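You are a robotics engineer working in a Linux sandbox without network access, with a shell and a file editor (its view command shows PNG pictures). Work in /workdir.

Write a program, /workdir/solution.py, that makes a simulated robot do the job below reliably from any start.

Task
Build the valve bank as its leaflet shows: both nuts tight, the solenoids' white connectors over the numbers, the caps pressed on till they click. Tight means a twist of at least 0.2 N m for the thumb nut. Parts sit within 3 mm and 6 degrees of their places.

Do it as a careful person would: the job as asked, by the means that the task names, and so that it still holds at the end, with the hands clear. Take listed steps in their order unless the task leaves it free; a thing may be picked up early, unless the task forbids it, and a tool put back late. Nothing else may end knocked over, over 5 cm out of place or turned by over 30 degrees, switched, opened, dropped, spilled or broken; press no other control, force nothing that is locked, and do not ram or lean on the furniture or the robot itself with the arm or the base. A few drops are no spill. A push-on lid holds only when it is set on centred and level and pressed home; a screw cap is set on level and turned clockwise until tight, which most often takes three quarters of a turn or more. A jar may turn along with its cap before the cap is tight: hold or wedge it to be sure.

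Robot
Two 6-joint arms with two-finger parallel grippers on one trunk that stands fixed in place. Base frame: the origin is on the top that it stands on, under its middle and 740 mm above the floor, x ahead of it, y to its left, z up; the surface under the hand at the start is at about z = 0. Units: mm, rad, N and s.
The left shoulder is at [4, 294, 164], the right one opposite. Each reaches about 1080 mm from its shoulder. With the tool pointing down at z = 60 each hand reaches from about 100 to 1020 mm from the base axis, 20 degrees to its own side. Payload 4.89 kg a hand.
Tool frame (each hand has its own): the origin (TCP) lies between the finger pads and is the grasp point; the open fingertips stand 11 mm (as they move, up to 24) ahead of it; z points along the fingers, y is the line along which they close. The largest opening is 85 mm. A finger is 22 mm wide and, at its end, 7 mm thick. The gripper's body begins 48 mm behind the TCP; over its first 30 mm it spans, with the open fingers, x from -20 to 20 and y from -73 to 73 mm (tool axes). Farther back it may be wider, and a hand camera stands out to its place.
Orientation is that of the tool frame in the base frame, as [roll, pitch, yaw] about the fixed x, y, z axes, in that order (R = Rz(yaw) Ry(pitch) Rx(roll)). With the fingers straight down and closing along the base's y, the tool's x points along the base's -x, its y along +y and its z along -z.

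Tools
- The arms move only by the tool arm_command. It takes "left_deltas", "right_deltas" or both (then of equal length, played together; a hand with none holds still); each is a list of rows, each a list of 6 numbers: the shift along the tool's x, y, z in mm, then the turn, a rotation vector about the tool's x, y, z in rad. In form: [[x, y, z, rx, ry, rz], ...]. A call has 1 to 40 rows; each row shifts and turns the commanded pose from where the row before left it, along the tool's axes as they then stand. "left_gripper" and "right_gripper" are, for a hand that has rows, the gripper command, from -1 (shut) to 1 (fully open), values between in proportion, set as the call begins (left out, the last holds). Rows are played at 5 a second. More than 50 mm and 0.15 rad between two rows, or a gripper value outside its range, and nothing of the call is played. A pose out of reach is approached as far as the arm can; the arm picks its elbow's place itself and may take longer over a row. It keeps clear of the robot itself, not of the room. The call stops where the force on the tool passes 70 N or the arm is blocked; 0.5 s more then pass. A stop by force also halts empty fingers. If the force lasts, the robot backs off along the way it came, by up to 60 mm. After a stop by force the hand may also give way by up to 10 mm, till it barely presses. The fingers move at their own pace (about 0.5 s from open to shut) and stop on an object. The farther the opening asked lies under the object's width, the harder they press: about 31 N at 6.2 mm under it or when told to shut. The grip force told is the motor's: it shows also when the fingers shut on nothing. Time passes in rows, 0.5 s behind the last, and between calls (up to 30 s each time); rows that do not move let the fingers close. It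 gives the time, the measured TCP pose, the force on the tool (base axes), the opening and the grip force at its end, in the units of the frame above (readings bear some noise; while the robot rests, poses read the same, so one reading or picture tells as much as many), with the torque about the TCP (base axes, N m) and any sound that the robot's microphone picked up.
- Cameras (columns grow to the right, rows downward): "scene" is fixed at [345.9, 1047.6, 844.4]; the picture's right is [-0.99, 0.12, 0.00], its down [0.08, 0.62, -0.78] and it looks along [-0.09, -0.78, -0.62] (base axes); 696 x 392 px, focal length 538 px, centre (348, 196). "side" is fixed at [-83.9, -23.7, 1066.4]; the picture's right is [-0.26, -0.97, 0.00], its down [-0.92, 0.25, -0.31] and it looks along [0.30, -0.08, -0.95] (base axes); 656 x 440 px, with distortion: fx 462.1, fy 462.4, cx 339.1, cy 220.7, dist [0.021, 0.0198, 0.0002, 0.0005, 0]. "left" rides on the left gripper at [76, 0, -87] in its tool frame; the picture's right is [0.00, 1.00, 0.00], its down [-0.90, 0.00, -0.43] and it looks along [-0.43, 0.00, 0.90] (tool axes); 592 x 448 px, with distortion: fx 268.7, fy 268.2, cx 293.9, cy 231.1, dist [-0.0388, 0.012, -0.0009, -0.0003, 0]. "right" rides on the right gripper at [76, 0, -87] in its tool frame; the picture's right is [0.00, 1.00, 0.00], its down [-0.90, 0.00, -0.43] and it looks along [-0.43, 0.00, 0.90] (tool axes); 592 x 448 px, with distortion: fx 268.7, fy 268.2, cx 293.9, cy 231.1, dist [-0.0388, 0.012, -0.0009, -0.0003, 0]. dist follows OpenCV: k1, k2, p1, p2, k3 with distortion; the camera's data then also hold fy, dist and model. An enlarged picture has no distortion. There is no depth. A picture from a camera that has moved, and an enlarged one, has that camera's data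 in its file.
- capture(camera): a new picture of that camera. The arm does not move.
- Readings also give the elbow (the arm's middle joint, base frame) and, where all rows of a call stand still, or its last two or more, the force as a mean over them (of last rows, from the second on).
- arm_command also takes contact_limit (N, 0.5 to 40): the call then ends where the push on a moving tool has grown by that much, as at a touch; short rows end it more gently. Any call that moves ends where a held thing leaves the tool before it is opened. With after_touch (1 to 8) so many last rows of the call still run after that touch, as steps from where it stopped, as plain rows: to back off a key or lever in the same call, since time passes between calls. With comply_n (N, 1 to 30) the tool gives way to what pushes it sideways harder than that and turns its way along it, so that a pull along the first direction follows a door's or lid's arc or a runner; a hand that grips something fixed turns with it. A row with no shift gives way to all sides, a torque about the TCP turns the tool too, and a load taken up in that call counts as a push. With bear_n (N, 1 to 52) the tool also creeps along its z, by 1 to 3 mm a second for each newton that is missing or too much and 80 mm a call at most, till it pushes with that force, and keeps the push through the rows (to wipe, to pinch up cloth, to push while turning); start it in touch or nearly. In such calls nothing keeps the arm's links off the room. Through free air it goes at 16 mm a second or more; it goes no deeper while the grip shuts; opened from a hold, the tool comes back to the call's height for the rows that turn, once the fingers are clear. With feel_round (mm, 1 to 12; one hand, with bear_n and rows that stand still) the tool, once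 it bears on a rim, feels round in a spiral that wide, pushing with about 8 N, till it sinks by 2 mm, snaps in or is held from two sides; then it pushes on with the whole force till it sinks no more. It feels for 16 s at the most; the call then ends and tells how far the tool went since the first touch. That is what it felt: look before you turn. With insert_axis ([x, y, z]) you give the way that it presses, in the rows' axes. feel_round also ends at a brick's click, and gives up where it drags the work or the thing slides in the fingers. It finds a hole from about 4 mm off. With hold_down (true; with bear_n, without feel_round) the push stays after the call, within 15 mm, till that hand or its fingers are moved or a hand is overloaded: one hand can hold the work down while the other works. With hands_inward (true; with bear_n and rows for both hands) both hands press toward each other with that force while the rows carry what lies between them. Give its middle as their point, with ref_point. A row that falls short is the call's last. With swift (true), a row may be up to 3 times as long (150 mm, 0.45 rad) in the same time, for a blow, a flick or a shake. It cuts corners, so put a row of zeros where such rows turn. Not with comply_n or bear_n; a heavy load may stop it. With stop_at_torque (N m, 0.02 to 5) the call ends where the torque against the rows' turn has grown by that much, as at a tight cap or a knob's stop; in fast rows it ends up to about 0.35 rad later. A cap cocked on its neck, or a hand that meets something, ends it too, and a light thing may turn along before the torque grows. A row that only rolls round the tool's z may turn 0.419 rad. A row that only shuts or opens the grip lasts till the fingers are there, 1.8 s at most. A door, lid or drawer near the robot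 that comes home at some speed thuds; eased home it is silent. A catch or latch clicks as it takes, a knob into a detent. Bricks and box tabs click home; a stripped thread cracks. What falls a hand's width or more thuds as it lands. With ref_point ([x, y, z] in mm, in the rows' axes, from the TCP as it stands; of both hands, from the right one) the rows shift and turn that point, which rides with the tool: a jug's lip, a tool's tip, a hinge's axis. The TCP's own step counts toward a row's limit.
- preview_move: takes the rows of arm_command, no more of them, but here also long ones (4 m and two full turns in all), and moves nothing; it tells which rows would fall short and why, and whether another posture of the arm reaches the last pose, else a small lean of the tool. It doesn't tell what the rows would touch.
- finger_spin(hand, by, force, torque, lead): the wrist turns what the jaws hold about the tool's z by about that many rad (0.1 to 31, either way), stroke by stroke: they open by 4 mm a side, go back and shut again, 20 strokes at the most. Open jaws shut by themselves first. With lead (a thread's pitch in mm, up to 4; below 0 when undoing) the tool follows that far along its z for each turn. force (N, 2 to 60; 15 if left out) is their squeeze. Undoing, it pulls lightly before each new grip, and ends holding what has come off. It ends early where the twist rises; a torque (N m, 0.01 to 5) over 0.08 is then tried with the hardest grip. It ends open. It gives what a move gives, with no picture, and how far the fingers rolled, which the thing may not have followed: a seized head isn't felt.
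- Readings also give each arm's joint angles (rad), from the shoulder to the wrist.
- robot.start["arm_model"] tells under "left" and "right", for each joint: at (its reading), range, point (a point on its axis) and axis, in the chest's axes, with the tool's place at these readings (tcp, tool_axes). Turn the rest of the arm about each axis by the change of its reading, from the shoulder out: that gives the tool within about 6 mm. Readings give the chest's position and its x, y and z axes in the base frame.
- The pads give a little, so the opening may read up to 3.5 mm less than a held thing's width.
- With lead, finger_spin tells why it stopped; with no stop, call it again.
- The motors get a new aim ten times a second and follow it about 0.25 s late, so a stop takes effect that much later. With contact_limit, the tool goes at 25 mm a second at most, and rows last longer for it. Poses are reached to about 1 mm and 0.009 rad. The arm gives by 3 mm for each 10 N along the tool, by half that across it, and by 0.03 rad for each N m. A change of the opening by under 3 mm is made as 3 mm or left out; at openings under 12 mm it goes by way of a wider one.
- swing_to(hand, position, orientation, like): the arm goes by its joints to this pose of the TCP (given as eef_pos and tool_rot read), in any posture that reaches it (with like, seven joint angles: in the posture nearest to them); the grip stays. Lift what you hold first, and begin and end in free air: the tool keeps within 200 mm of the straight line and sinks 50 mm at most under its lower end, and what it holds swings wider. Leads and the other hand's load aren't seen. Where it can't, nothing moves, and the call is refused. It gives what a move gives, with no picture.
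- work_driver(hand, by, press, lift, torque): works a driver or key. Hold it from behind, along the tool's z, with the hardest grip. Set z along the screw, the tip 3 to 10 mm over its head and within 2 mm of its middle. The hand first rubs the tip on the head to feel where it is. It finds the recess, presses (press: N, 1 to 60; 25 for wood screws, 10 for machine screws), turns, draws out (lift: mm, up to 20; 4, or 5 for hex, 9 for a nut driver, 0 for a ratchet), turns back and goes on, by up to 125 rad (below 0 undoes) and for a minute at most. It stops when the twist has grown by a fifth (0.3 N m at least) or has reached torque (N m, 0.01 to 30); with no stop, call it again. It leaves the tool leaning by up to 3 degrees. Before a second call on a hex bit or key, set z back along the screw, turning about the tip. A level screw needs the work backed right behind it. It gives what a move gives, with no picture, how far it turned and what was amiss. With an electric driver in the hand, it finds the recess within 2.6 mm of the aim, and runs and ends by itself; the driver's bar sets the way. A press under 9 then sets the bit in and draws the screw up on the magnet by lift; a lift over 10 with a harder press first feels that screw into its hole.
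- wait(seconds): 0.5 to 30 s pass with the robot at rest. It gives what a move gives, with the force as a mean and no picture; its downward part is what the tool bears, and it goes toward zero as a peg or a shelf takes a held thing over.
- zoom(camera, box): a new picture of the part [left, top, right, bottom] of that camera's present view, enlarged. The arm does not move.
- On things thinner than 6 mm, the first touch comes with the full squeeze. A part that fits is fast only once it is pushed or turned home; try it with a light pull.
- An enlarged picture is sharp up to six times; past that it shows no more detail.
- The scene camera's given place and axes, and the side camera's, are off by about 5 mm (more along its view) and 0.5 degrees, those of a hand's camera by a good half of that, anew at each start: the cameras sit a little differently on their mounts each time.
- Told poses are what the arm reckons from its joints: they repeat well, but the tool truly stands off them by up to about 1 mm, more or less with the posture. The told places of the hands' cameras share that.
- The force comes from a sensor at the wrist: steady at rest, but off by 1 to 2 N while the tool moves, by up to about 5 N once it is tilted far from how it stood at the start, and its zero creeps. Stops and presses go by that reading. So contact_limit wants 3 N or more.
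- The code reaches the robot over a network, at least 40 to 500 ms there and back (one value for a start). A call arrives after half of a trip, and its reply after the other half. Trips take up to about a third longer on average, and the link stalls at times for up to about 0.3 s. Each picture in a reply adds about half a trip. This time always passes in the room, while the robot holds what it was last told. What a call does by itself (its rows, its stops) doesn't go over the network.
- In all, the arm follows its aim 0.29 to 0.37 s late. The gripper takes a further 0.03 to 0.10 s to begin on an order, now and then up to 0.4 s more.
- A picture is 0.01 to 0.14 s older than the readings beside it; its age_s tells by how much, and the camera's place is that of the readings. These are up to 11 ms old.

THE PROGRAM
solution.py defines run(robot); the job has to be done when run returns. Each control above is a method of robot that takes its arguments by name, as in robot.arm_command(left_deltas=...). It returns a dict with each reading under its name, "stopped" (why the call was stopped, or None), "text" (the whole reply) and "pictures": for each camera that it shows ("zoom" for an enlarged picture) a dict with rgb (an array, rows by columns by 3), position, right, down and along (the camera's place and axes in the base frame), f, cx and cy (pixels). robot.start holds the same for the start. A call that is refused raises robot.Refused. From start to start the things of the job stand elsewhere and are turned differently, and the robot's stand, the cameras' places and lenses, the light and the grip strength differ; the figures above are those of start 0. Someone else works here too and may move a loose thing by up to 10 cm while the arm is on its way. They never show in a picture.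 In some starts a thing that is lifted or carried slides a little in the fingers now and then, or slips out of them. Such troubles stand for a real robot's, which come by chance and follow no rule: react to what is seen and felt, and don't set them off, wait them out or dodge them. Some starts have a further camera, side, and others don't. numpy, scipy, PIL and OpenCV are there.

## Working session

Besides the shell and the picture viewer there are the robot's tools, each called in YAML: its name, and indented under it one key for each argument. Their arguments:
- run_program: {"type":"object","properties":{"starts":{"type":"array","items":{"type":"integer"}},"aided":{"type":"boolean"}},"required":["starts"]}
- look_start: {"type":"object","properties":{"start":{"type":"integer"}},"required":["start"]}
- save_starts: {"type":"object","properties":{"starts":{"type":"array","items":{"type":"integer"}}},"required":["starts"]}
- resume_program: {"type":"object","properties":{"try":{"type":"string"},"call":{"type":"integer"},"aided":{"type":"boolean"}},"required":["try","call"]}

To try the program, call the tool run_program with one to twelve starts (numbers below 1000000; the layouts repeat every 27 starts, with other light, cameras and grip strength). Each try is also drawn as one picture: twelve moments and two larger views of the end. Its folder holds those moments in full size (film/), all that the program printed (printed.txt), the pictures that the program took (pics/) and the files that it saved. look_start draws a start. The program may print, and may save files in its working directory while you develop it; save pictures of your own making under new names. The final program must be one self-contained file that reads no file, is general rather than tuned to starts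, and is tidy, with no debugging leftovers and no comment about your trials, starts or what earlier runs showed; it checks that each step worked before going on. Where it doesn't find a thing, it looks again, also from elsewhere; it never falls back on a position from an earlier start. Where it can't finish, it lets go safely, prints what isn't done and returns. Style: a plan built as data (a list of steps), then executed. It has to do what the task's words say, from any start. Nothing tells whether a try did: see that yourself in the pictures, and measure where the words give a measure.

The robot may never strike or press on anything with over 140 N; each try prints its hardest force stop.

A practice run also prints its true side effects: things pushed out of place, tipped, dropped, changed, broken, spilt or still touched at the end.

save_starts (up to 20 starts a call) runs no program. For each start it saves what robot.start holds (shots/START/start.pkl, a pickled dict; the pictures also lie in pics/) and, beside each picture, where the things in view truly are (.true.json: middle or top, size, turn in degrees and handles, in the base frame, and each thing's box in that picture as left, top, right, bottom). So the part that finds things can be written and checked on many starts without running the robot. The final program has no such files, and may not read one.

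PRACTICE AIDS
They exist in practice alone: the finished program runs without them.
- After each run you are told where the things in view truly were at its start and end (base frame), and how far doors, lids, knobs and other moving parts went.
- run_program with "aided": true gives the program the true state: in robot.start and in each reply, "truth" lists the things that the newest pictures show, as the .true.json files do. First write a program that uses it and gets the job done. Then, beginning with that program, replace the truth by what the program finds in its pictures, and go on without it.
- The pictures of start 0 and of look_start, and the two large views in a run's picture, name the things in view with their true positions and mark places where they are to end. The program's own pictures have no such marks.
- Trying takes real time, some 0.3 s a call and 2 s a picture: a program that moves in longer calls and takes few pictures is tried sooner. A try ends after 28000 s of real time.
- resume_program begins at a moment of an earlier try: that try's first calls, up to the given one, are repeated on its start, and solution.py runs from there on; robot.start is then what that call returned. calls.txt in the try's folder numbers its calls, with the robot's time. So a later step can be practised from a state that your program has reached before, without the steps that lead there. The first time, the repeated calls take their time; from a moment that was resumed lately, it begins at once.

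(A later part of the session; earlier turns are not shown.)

```bash
cd /workdir; wc -l src/*.py; cat src/l_job.py
```

```text
   89 src/a_base.py
  135 src/b_shapes.py
  151 src/c_view.py
   89 src/d_kin.py
  148 src/e_room.py
  192 src/f_arm.py
  134 src/g_things.py
  315 src/h_chart.py
  286 src/i_bench.py
  169 src/j_grips.py
  155 src/k_handling.py
  252 src/l_job.py
 2115 total


# ---------------------------------------------------------------- the actions of a step

# `seat` is the part's place in the manifold's frame. Coming down, it meets the bank at the
# height `entry`, and once the step's `actions` are through it stands at the height `rest`.
Step = namedtuple('Step', 'title actions kind seat entry rest')
DEPTH_TOLERANCE, CAP_HEIGHT = 3.5, 16.0
PITCH, ROLL_ROW, ROLL_END, TIGHT = 1.0, 0.41, 2.9, 0.2
SLOW_ROLL = [0, 0, 0, 0, 0, 0.06]


def fetch(bench, step):
    """Gets a part into the fingers in a grip that suits its seat, by way of free spots if need be."""
    seat = bench.manifold @ step.seat
    bench.open_seats = [(step.kind, np.r_[seat[:2, 3], z]) for z in (seat[2, 3], step.rest)]
    for _ in range(8):
        move = approach(bench, step.kind, seat)
        with bench.trying(move.place @ move.grip.pose):
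            take(bench, move)
        lift(bench)
        if move.goal is None:
            return
        set_down(bench)
    raise Trouble(f'no {step.kind.name} can be got into a good grip')


def offer(bench, step):
    """Brings the held part right over its seat."""
    arm, hold = bench.arm, bench.hold
    seat = bench.manifold @ step.seat
    crowding, place = onto_seat(bench, arm, step.kind, hold.grip, seat, SLACK)
    with bench.trying(place @ hold.grip.pose):
        if not np.isfinite(crowding):
            raise Trouble(f'there is no room at the seat of the {step.kind.name}')
        over = shift(z=step.entry + 10 - seat[2, 3]) @ place @ hold.grip.pose
        bench.travel(shift(z=STEM_TOP + 30 - step.entry) @ over)
        if arm.probe(over, 8):
            raise Trouble(f'something is in the way over the seat of the {step.kind.name}')
    if hold.has_slid():
        raise Trouble(f'the {step.kind.name} has slid in the fingers')
    view = bench.look(but=MANIFOLD)
    view.screens.append(hold.part.thing)
    manifold, fit = refine([view], MANIFOLD, bench.manifold, (2, 2, 0, 0, 0, 0.01), FINE_REACHES)
    debug('manifold', manifold, fit, view)
    if fit.support < 0.5:
        raise Trouble('the manifold does not show where it should be')
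    over, bench.manifold = manifold @ inverse(bench.manifold) @ over, manifold
    arm.glide(over, 50)
    arm.settle(over)


def lower(bench, step):
    """Lowers the held part onto its seat; where it catches, it is eased or felt in."""
    arm, hold = bench.arm, bench.hold

    def left(tool):
        debug('left', (tool @ hold.held)[2, 3] - step.rest)
        return (tool @ hold.held)[2, 3] - step.rest

    arm.heard.clear()
    arm.probe(shift(z=-left(arm.pose) - DEPTH_TOLERANCE) @ arm.aim, TOUCH_FORCE)
    for options in ({'comply_n': 3}, {'feel_round': 4}, {'comply_n': 3}):
        if left(arm.bear(6 if step.kind in (NUT, CAP) else 10, **options)) < DEPTH_TOLERANCE:
            return
    raise Trouble(f'the {step.kind.name} does not go onto its seat')


def release(bench, step):
    let_go(bench)


def start_thread(bench, step):
    """Turns the held nut onto its thread under a light push, and tries it with a pull."""
    arm = bench.arm
    axis = shift(*bench.hold.held[:2, 3])
    row = untwist(axis @ twist([0, 0, PITCH * ROW_TURN / (2 * PI), 0, 0, ROW_TURN]) @ inverse(axis))
    count = np.clip(int((ROLL_END + arm.side * arm.joints[5]) / ROW_TURN), 1, ROWS_A_CALL)
    arm.play([row] * count, bear_n=5, stop_at_torque=TIGHT)
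    arm.aim = arm.pose
    debug('started')
    if not arm.probe(shift(z=6) @ arm.aim, 9, speed=8):
        raise Trouble('the thumb nut has not caught its thread')
    debug('pulled')


def roll_rows(arm, way):
    """Rows that roll the hand as far as it goes, following the thread: clockwise for a way of 1."""
    count = int((ROLL_END + way * arm.side * arm.joints[5]) / ROLL_ROW)
    return [way * ROLL_ROW * np.array([0, 0, PITCH / (2 * PI), 0, 0, 1])] * max(count, 0)


def grip_anew(arm, grip):
    """Rolls the open hand back round a nut, and shuts it."""
    arm.grip(grip.opening)
    rows = roll_rows(arm, -1)
    if rows and arm.play(rows):
        raise Trouble('the hand met something as it rolled back')
    arm.grip(0)
    if not grips_part(arm, grip):
        raise Trouble('the thumb nut is not between the fingers')


def wrench(arm):
    """Whether a gripped nut resists a tight twist; if so, it is turned on well past that."""
    slack = arm.torque
    stopped = arm.play([SLOW_ROLL] * 20, stop_at_torque=1.1 * TIGHT)
    debug('check', stopped)
    if not (stopped and 'torque grew' in stopped):
        return False
    for _ in range(6):
        arm.play([SLOW_ROLL] * 6)
        debug('wrench', None)
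        if arm.torque - slack > 1.6 * TIGHT:
            break
    return True


def screw_tight(bench, step):
    """Runs a started nut down its thread stroke by stroke, and wrenches it tight."""
    arm, grip = bench.arm, next(grips(NUT, [UPRIGHT], [0.0], ROOMY))
    tool = hand_pose((bench.manifold @ step.seat @ grip.pose)[:3, 3] + PITCH * UP, heading(arm.aim) + PI)
    arm.glide(shift(z=arm.aim[2, 3] - tool[2, 3]) @ tool, 50, grip.opening)
    if arm.probe(tool, TOUCH_FORCE):
        raise Trouble('the fingers came down on something at the thumb nut')
    arm.settle(tool, turn_within=1)
    for _ in range(14):
        grip_anew(arm, grip)
        stopped = arm.play(roll_rows(arm, 1), stop_at_torque=TIGHT)
        debug('stroke', stopped)
        if stopped:
            grip_anew(arm, grip)
            if wrench(arm):
                arm.grip(grip.opening)
                return
    raise Trouble('the thumb nut does not get tight')


def press_on(bench, step):
    """Presses the cap on its stem with the shut fingertips, till it clicks."""
    arm = bench.arm
    top = (bench.manifold @ step.seat @ shift(z=CAP_HEIGHT + 1))[:3, 3]
    arm.withdraw(22)
    arm.grip(0)
    arm.glide(hand_pose(top + (tip_ahead(0) + 6) * UP, heading(arm.aim) + PI), 50)
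    arm.probe(shift(z=-12) @ arm.aim, 4, speed=10)
    for force in (26, 34, 44):
        pose = arm.bear(force)
        debug('press', force, pose[2, 3] - tip_ahead(0))
        if any('snap' in sound or 'click' in sound for sound in arm.heard):
            arm.withdraw(10)
            arm.grip(40)
            return
    raise Trouble('the cap does not click')


def confirm(bench, step):
    """Looks whether a part sits where the step was to leave it, and lists it as fitted."""
    lift(bench)
    part = Part(step.kind, shift(z=step.rest - step.seat[2, 3]) @ bench.manifold @ step.seat)
    seen = bench.seen_on_seat(part)
    if seen is None:
        raise Trouble(f'the {step.kind.name} does not show on its seat')
    off = untwist(inverse(part.pose) @ seen.pose)
    if norm(off[:3]) > 4 or abs(off[5]) > 0.06:
        bench.note(seen)
        raise Trouble(f'the {step.kind.name} does not sit right')
    bench.fitted.append(part)


# ---------------------------------------------------------------- the job

SEAT = (fetch, offer, lower, release, confirm)
THREAD = (fetch, offer, lower, start_thread, release)
TIGHTEN = (screw_tight, confirm)
CLICK = (fetch, offer, lower, release, press_on, confirm)
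PATIENCE = 24


def make_plan(solenoids):
    """The leaflet's steps, with the solenoids in the order of the stations."""
    stations = list(enumerate(STATIONS, 1))
    plan = [Step(f'cartridge into bore {n}', SEAT, CARTRIDGE, shift(x, 0, 22), DECK, 22) for n, x in stations]
    plan += [Step('clamp bar over the stems', SEAT, BAR, shift(z=BAR_TOP - 8), STEM_TOP, BAR_TOP - 8)]
    for n, x in enumerate(STUDS, 1):
        plan += [Step(f'thumb nut onto stud {n}', THREAD, NUT, shift(x, 0, BAR_TOP), 66, 65.3),
                 Step(f'thumb nut {n} tight', TIGHTEN, NUT, shift(x, 0, BAR_TOP), 66, BAR_TOP)]
    plan += [Step(f'{kind.name} onto station {n}', SEAT, kind, shift(x, 0, BAR_TOP), STEM_TOP, BAR_TOP)
             for kind, (n, x) in zip(solenoids, stations)]
    plan += [Step(f'cap onto station {n}', CLICK, CAP, shift(x, 0, 91), STEM_TOP, 91.7) for n, x in stations]
    return plan


def survey(arms):
    """Gets to know the bench, if need be anew with the other hand; returns it and the plan."""
    for attempt in range(4):
        bench = Bench(*(arms[::-1] if attempt % 2 else arms))
        try:
            bench.raise_hands()
            bench.find_fixtures()
            bench.swap()
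            bench.calibrate()
            return bench, make_plan(bench.read_leaflet())
        except Exception as trouble:
            print(f'Survey: {trouble}')
    return None, None


def carry_out(bench, step):
    """Does one step, beginning it anew after each mishap; returns whether it is done.

    After an impasse all the loose things are sought afresh, and the hand makes do with less room.
    """
    patience, is_stuck, bench.leeway = PATIENCE, False, 0.0
    while patience > 0:
        try:
            if patience < PATIENCE:
                recover(bench)
            if is_stuck:
                bench.loose = []
            for action in step.actions:
                action(bench, step)
            return True
        except Exception as trouble:
            print(f'{step.title}: {trouble}')
            is_stuck = isinstance(trouble, Impasse)
            patience -= 5 if is_stuck else 1
            bench.leeway = SLACK if is_stuck else bench.leeway
    return False


def stand_clear(bench):
    """Sets down what is still held, and parks the working arm beside the other."""
    for _ in range(4):
        try:
            recover(bench)
            bench.swap()
            return
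        except Exception as trouble:
            print(f'Standing clear: {trouble}')


def run(robot):
    bench, plan = survey([Arm(robot, name) for name in SIDES])
    if bench is None:
        print('Not done: the whole valve bank, as the bench could not be made out.')
        return
    while plan and carry_out(bench, plan[0]):
        debug('done', plan[0])
        plan.pop(0)
    stand_clear(bench)
    print(f'Not done: {", ".join(step.title for step in plan)}.' if plan else 'The valve bank is built.')
```

```bash
cd /workdir; cat src/k_handling.py; cat src/j_grips.py
```

```text
# ---------------------------------------------------------------- taking and setting down

NEAR_HEIGHT, TOUCH_FORCE, SLACK = 45.0, 5.0, 2.5


class Hold:
    """A part in the fingers. `held` is its pose in the tool's frame."""

    def __init__(self, arm, move, place):
        self.arm, self.move, self.kind = arm, move, move.part.kind
        centring = shift(y=-(inverse(arm.pose) @ place @ move.grip.pose)[1, 3])
        self.held = centring @ inverse(arm.pose) @ place
        self.frame = apply(inverse(arm.pose), self.part.frame)
        view = self.look()
        place, fit = self.part.refit(view, 2)
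        self.held = inverse(arm.pose) @ place
        self.scale = view.scale(self.part.middle)
        _, pixels, normals = outline(view, self.kind.shape, inverse(view.pose) @ place)
        gaps, strengths = nearest_edges(view, pixels, normals, self.scale)
        crosswise = (np.abs(normals[:, 1]) > 0.7) & (strengths > EDGE_CONTRAST) & (np.abs(gaps) < self.scale)
        self.marks = (pixels + gaps[:, None] * normals)[crosswise], normals[crosswise]
        debug('gripped', self, fit, view)

    @property
    def part(self):
        return Part(self.kind, self.arm.pose @ self.held)

    @property
    def grip(self):
        """The grip as it has turned out."""
        return self.move.grip._replace(pose=inverse(self.held))

    def look(self):
        return self.arm.look(apply(self.arm.pose, self.frame))

    def has_slid(self):
        """Whether the part's edges have left the places where they showed when it was gripped."""
        view = self.look()
        gaps, strengths = nearest_edges(view, *self.marks, 1.5 * self.scale)
        still = (np.abs(gaps) < 0.5 * self.scale) & (strengths > EDGE_CONTRAST / 2)
        debug('gauge', view, still, gaps / self.scale)
        return still.sum() < 0.5 * len(still)


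def grips_part(arm, grip):
    return grip.width - 4 < arm.opening < grip.width + 2.5


def come_over(bench, tool, opening=None):
    """Takes the hand to where it can come straight down to a pose."""
    bench.travel(hover(tool), opening)
    if not bench.arm.accepts([tool @ shift(z=-back) for back in (70, 35, 0)]):
        raise NoRoute(f'the {bench.arm.name} hand cannot come down there')


def approach(bench, kind, seat):
    """Brings the open hand over the part to be moved next; returns the move, as seen from there."""
    for _ in range(5):
        if any(map(bench.lacks, PARTS)):
            bench.search()
        if not any(part.kind is kind for part in bench.loose):
            bench.loose += filter(None, [bench.seen_on_seat(Part(kind, seat))])
        move = choose_move(bench, kind, seat)
        if move.arm is not bench.arm:
            bench.swap()
        with bench.trying(move.place @ move.grip.pose):
            come_over(bench, move.place @ move.grip.pose, move.grip.opening)
        part = bench.sight(move.part)
        if part and part.kind is move.part.kind:
            place = min(part.kind.alike(part.pose), key=partial(apart, move.place))
            costs = grip_costs(bench, bench.arm, part.kind, move.grip, [place], part, SLACK)
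            if apart(place, move.place) < 15 and np.isfinite(costs[0]):
                return move._replace(part=part, place=place)
        debug('replan', part and part.middle, move.part.middle)
    raise Trouble(f'no {kind.name} is found where it was seen')


def take(bench, move):
    """Comes down over a part, with a last look on the way, and grips it."""
    arm, grip, part = bench.arm, move.grip, Part(move.part.kind, move.place)
    if arm.probe(part.pose @ grip.pose @ shift(z=-NEAR_HEIGHT), 8):
        raise Trouble(f'something is in the way over the {part.kind.name}')
    view = bench.look(part.frame, but=move.part)
    place, fit = part.refit(view, 3, 6)
    if abs(fit.values[2]) < 2.5:
        place, fit = part.refit(view, 2)
    debug('near', move, place, fit, view)
    bench.loose.remove(move.part)
    if fit.support < 0.55:
        raise Trouble(f'the {part.kind.name} is no longer where it was seen')
    near = place @ grip.pose @ shift(z=-NEAR_HEIGHT)
    arm.glide(near, 50)
    arm.settle(near, within=0.6)
    touched = arm.probe(arm.aim @ shift(z=NEAR_HEIGHT), TOUCH_FORCE)
    if (inverse(near) @ arm.pose)[2, 3] < NEAR_HEIGHT - 8:
        raise Trouble(f'the fingers came down on something at the {part.kind.name}')
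    if touched:
        arm.withdraw(1.5)
    arm.grip(0)
    if not grips_part(arm, grip):
        raise Trouble(f'the fingers missed the {part.kind.name}')
    bench.hold = Hold(arm, move, place)


def lift(bench):
    """Draws the hand back along its fingers, till it is high over the bench."""
    arm = bench.arm
    tips = apply(arm.pose, [0, 0, tip_ahead(arm.opening)])
    lowest = min(tips[2], bench.hold.part.corners[:, 2].min()) if bench.hold else tips[2]
    clear = STEM_TOP + 40 if norm(tips[:2] - bench.manifold[:2, 3]) < 140 else HOVER_HEIGHT
    if lowest < clear - 5:
        arm.withdraw((clear - lowest) / -arm.pose[2, 2])


def let_go(bench):
    bench.arm.grip(bench.hold.grip.opening)
    bench.hold = None


def set_down(bench):
    """Stands the held part where its move was to end, or else on a free spot, or where it was."""
    arm, hold = bench.arm, bench.hold
    goals = [] if hold.move.goal is None else [hold.move.goal]
    spare = open_places(bench, hold.kind, (goals or [UPRIGHT])[0], hold.move.part.middle)
    costs_of = partial(grip_costs, bench, arm, hold.kind, hold.grip)
    costs = np.r_[costs_of(goals, slack=SLACK), costs_of(spare) + 4 + 0.02 * np.arange(len(spare)),
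                  costs_of([hold.move.place], slack=SLACK) + 15]
    if not np.isfinite(costs).any():
        raise Impasse(f'there is no room to set the {hold.kind.name} down')
    place = [*goals, *spare, hold.move.place][costs.argmin()]
    tool = place @ hold.grip.pose
    with bench.trying(tool):
        come_over(bench, tool)
        if not arm.probe(shift(z=10) @ tool, 6):
            arm.probe(shift(z=-8) @ tool, 4, speed=15)
        if arm.pose[2, 3] - tool[2, 3] > 12:
            bench.furniture.append((Shape([Rod(25, 0, 20, 'grey')]), shift(*place[:2, 3])))
            raise Trouble(f'something is in the way where the {hold.kind.name} was to stand')
    let_go(bench)
    bench.note(Part(hold.kind, hold.kind.plain(place)))
    lift(bench)


def recover(bench):
    """Gets the hand clear after a mishap, and sets down what it still holds."""
    arm = bench.arm
    if bench.hold and not grips_part(arm, bench.hold.grip):
        bench.hold = None
    if not bench.hold and arm.reading('grip_force') > 5:
        arm.grip(arm.opening + FINGER_ROOM)
    lift(bench)
    if bench.hold:
        set_down(bench)


# ---------------------------------------------------------------- choosing how to take a part

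PINCH_DEPTH, PAD_WIDTH, FINGER_THICKNESS, TIP_CLEARANCE = 5.5, 22.0, 7.0, 1.7
FINGER_ROOM, HOVER_HEIGHT = 10.0, 110.0
LEANS = np.arange(-17, 19) * PI / 18
# How far off the pads' middle a part is taken, and by how much the fingers open round it.
ROOMY = [(0, FINGER_ROOM)]
SNUG = list(itertools.product((0, 7, -7), (FINGER_ROOM, 5)))
EASY, FAIR = 10, 18
# A grip's pose is the tool's in the part's frame. A move takes a part from its `place` to its
# seat or, if it has a `goal`, to that pose in the open, from where a later move takes it on.
Grip = namedtuple('Grip', 'pose width opening cost')
Move = namedtuple('Move', 'cost arm part place grip goal')
cost = attrgetter('cost')


def lean_of(tool):
    """How far the fingers lean from straight down; infinite if that is too far to work so."""
    lean = np.arccos(np.clip(-tool[2, 2], -1, 1))
    return lean if abs(tool[2, 1]) < 0.45 and lean < 1.1 else np.inf


def flips(pose):
    """How many quarter turns a part is from upright."""
    return round(np.arccos(np.clip(pose[2, 2], -1, 1)) / (PI / 2))


def hover(tool):
    """The pose from which the hand comes down along its fingers."""
    return tool @ shift(z=HOVER_HEIGHT / tool[2, 2])


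def grips(kind, attitudes, leans, ways):
    """Yields the grips that keep the fingertips off the bench with the part in these attitudes."""
    for pinch, side, lean in itertools.product(kind.pinches, (0, PI), leans):
        tip, half = tip_ahead(pinch.width), pinch.width / 2 + FINGER_THICKNESS
        tips = [[x * PAD_WIDTH / 2, y * half, tip] for x in (-1, 1) for y in (-1, 1)]
        centred = pinch.frame @ hand_pose((0, 0, 0), side, lean) @ shift(z=PINCH_DEPTH - tip)
        leaning = sum(lean_of(attitude @ centred) ** 2 for attitude in attitudes)
        is_new = side == 0 or lean != 0 or kind.spins == 1
        for aside, room in ways if np.isfinite(leaning) and is_new else []:
            pose = deepest = centred @ shift(x=aside)
            for up in [attitude[2, :3] for attitude in attitudes]:
                lack = (kind.shape.corners @ up).min() + TIP_CLEARANCE - (apply(pose, tips) @ up).min()
                pose = shift(*up * max(lack, 0)) @ pose
            off = (inverse(deepest) @ pose)[:3, 3]
            if -off[2] < 8.5 and abs(aside + off[0]) < 8:
                awkward = 3 * leaning - 0.5 * off[2] + 0.5 * abs(aside) + 0.6 * (FINGER_ROOM - room)
                yield Grip(pose, pinch.width, min(pinch.width + room, FULL_OPENING), pinch.cost + awkward)


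def grip_costs(bench, arm, kind, grip, places, part=None, slack=0.0):
    """How crowded it is to hold a part at each of some places, and to carry it to or from there."""
    tools = np.array([place @ grip.pose for place in places]).reshape(-1, 4, 4)
    costs = bench.room(arm, grip.opening, floor=-1, slack=slack).crowding(tools)
    ways = [pose for tool in tools[costs < np.inf]
            for pose in (tool @ shift(z=-35), tool @ shift(z=-70), hover(tool))]
    laden = bench.room(arm, grip.opening, but=part, load=apply(inverse(grip.pose), kind.shape.skin), slack=slack)
    costs[costs < np.inf] += laden.crowding(ways).reshape(-1, 3).mean(1)
    for failed in [tool for each, tool in bench.failures if each is arm]:
        is_near = (norm(tools[:, :3, 3] - failed[:3, 3]) < 25) & (tools[:, :3, 2] @ failed[:3, 2] > 0.97)
        costs += is_near * (3 + 6 * (tools[:, :3, 0] @ failed[:3, 0] > 0.8))
    return costs


def pick_up(bench, arm, part, grip):
    """The best of the ways round in which a grip can take a part, as a move."""
    places = part.kind.alike(part.pose)
    camera_sinks = max(-(part.pose @ grip.pose)[2, 0], 0)
    costs = grip.cost + 3 * camera_sinks + grip_costs(bench, arm, part.kind, grip, places, part)
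    costs += [0.25 * norm(untwist(inverse(arm.pose) @ place @ grip.pose)[3:]) for place in places]
    return Move(costs.min(), arm, part, places[costs.argmin()], grip, None)


def onto_seat(bench, arm, kind, grip, seat, slack=0.0):
    """The best of the ways round in which a part in a grip can be seated: its cost and its pose.

    A nut needs room for whole turns, and begins where the wrist has a long turn ahead.
    """
    places = kind.alike(seat)
    costs = grip_costs(bench, arm, kind, grip, places, slack=slack)
    joints = [solve_joints(arm.side, place @ grip.pose) for place in places]
    rolls = np.array([np.nan if each is None else arm.side * each[5] for each in joints])
    if kind is NUT:
        is_free = np.isfinite(costs).sum() >= len(costs) - 2 and np.isfinite(costs[np.abs(rolls) < 2.95]).all()
        costs += 2 * np.nan_to_num(np.abs(rolls - 2.5)) if is_free else np.inf
    else:
        costs += 0.1 * np.nan_to_num(np.abs(rolls))
    return costs.min(), places[costs.argmin()]


def open_places(bench, kind, attitude, near):
    """The poses in which a part can rest that way up on free spots, those on the best spot first."""
    things = bench.things() + MAST
    places = [shift(*spot) @ turn(z=k * PI / 4) @ kind.resting(attitude)
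              for spot in bench.free_spots(near) for k in range(8)]
    return [place for place in places
            if min(shape_gap(apply(place, kind.shape.skin), *thing).min() for thing in things) > 12]


def direct_moves(bench, parts, seat, arm):
    """Yields the moves that take one of some standing parts straight to a seat."""
    kind = parts[0].kind
    for grip in grips(kind, [UPRIGHT], [0.0], ROOMY):
        takes = [pick_up(bench, arm, part, grip) for part in parts if stands(part.pose)]
        if any(np.isfinite(move.cost) for move in takes):
            seating, _ = onto_seat(bench, arm, kind, grip, seat)
            yield from (move._replace(cost=move.cost + seating) for move in takes)


def relay_moves(bench, part, attitude, ways, arm):
    """Yields a few good moves that set a part down in the open, in an attitude."""
    takes = []
    for grip in sorted(grips(part.kind, [part.pose, attitude], LEANS, ways), key=cost):
        if sum(move.cost < grip.cost for move in takes) < 3:
            takes.append(pick_up(bench, arm, part, grip))
    takes = sorted((move for move in takes if np.isfinite(move.cost)), key=cost)[:3]
    goals = open_places(bench, part.kind, attitude, part.middle) if takes else []
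    for move in takes:
        costs = move.cost + grip_costs(bench, arm, part.kind, move.grip, goals) + 0.02 * np.arange(len(goals))
        yield from (move._replace(cost=costs[k], goal=goals[k]) for k in np.argsort(costs)[:10])


def relay_rounds(bench, parts, most_flips, ways):
    """The kinds of relay that there are for some parts, those that leave one upright first."""
    options = [(part, attitude) for part in parts for attitude in part.kind.attitudes
               if flips(attitude) <= most_flips]
    return [partial(relay_moves, bench, part, attitude, ways)
            for part, attitude in sorted(options, key=lambda option: flips(option[1]))]


def sound_move(bench, rounds, seat, limit):
    """From the first round that has one, a move under the cost limit that leads on to the seat."""
    for moves_of in rounds:
        moves = list(moves_of(bench.arm))
        if not any(move.cost < EASY for move in moves):
            moves += [move._replace(cost=move.cost + 3) for move in moves_of(bench.idle)]
        for move in sorted(moves, key=cost)[:15]:
            if move.cost < limit and (move.goal is None or seat is None or leads_on(bench, move, seat, limit)):
                return move
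    return None


def leads_on(bench, move, seat, limit):
    """Whether, after a relay, each further move can get the part nearer upright or onto its seat."""
    after, part = copy.copy(bench), Part(move.part.kind, move.part.kind.plain(move.goal))
    after.loose = [part if each is move.part else each for each in bench.loose]
    rounds = [partial(direct_moves, after, [part], seat), *relay_rounds(after, [part], flips(part.pose) - 1, ROOMY)]
    return sound_move(after, rounds, seat, limit) is not None


def choose_move(bench, kind, seat):
    """The next move toward seating a part of a kind; a neighbour's, if that is in the way."""
    parts = sorted((part for part in bench.loose if part.kind is kind), key=attrgetter('merit'))[::-1]
    if not parts:
        raise Impasse(f'no {kind.name} is to be seen')
    parts = parts[:kind.count - sum(part.kind is kind for part in bench.fitted)]
    points = np.vstack([seat[:3, 3], *(part.corners for part in parts)])
    distances = {other: norm(points - other.middle).min() for other in bench.loose
                 if other.kind.pinches and other not in parts}
    neighbours = [other for other in sorted(distances, key=distances.get) if distances[other] < 90]
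    rounds = [partial(direct_moves, bench, parts, seat), *relay_rounds(bench, parts, 2, SNUG)]
    move = (sound_move(bench, rounds, seat, FAIR) or sound_move(bench, rounds, seat, np.inf)
            or sound_move(bench, relay_rounds(bench, neighbours, 2, SNUG), None, np.inf))
    if not move:
        raise Impasse(f'neither hand can get at a {kind.name}')
    return move
```

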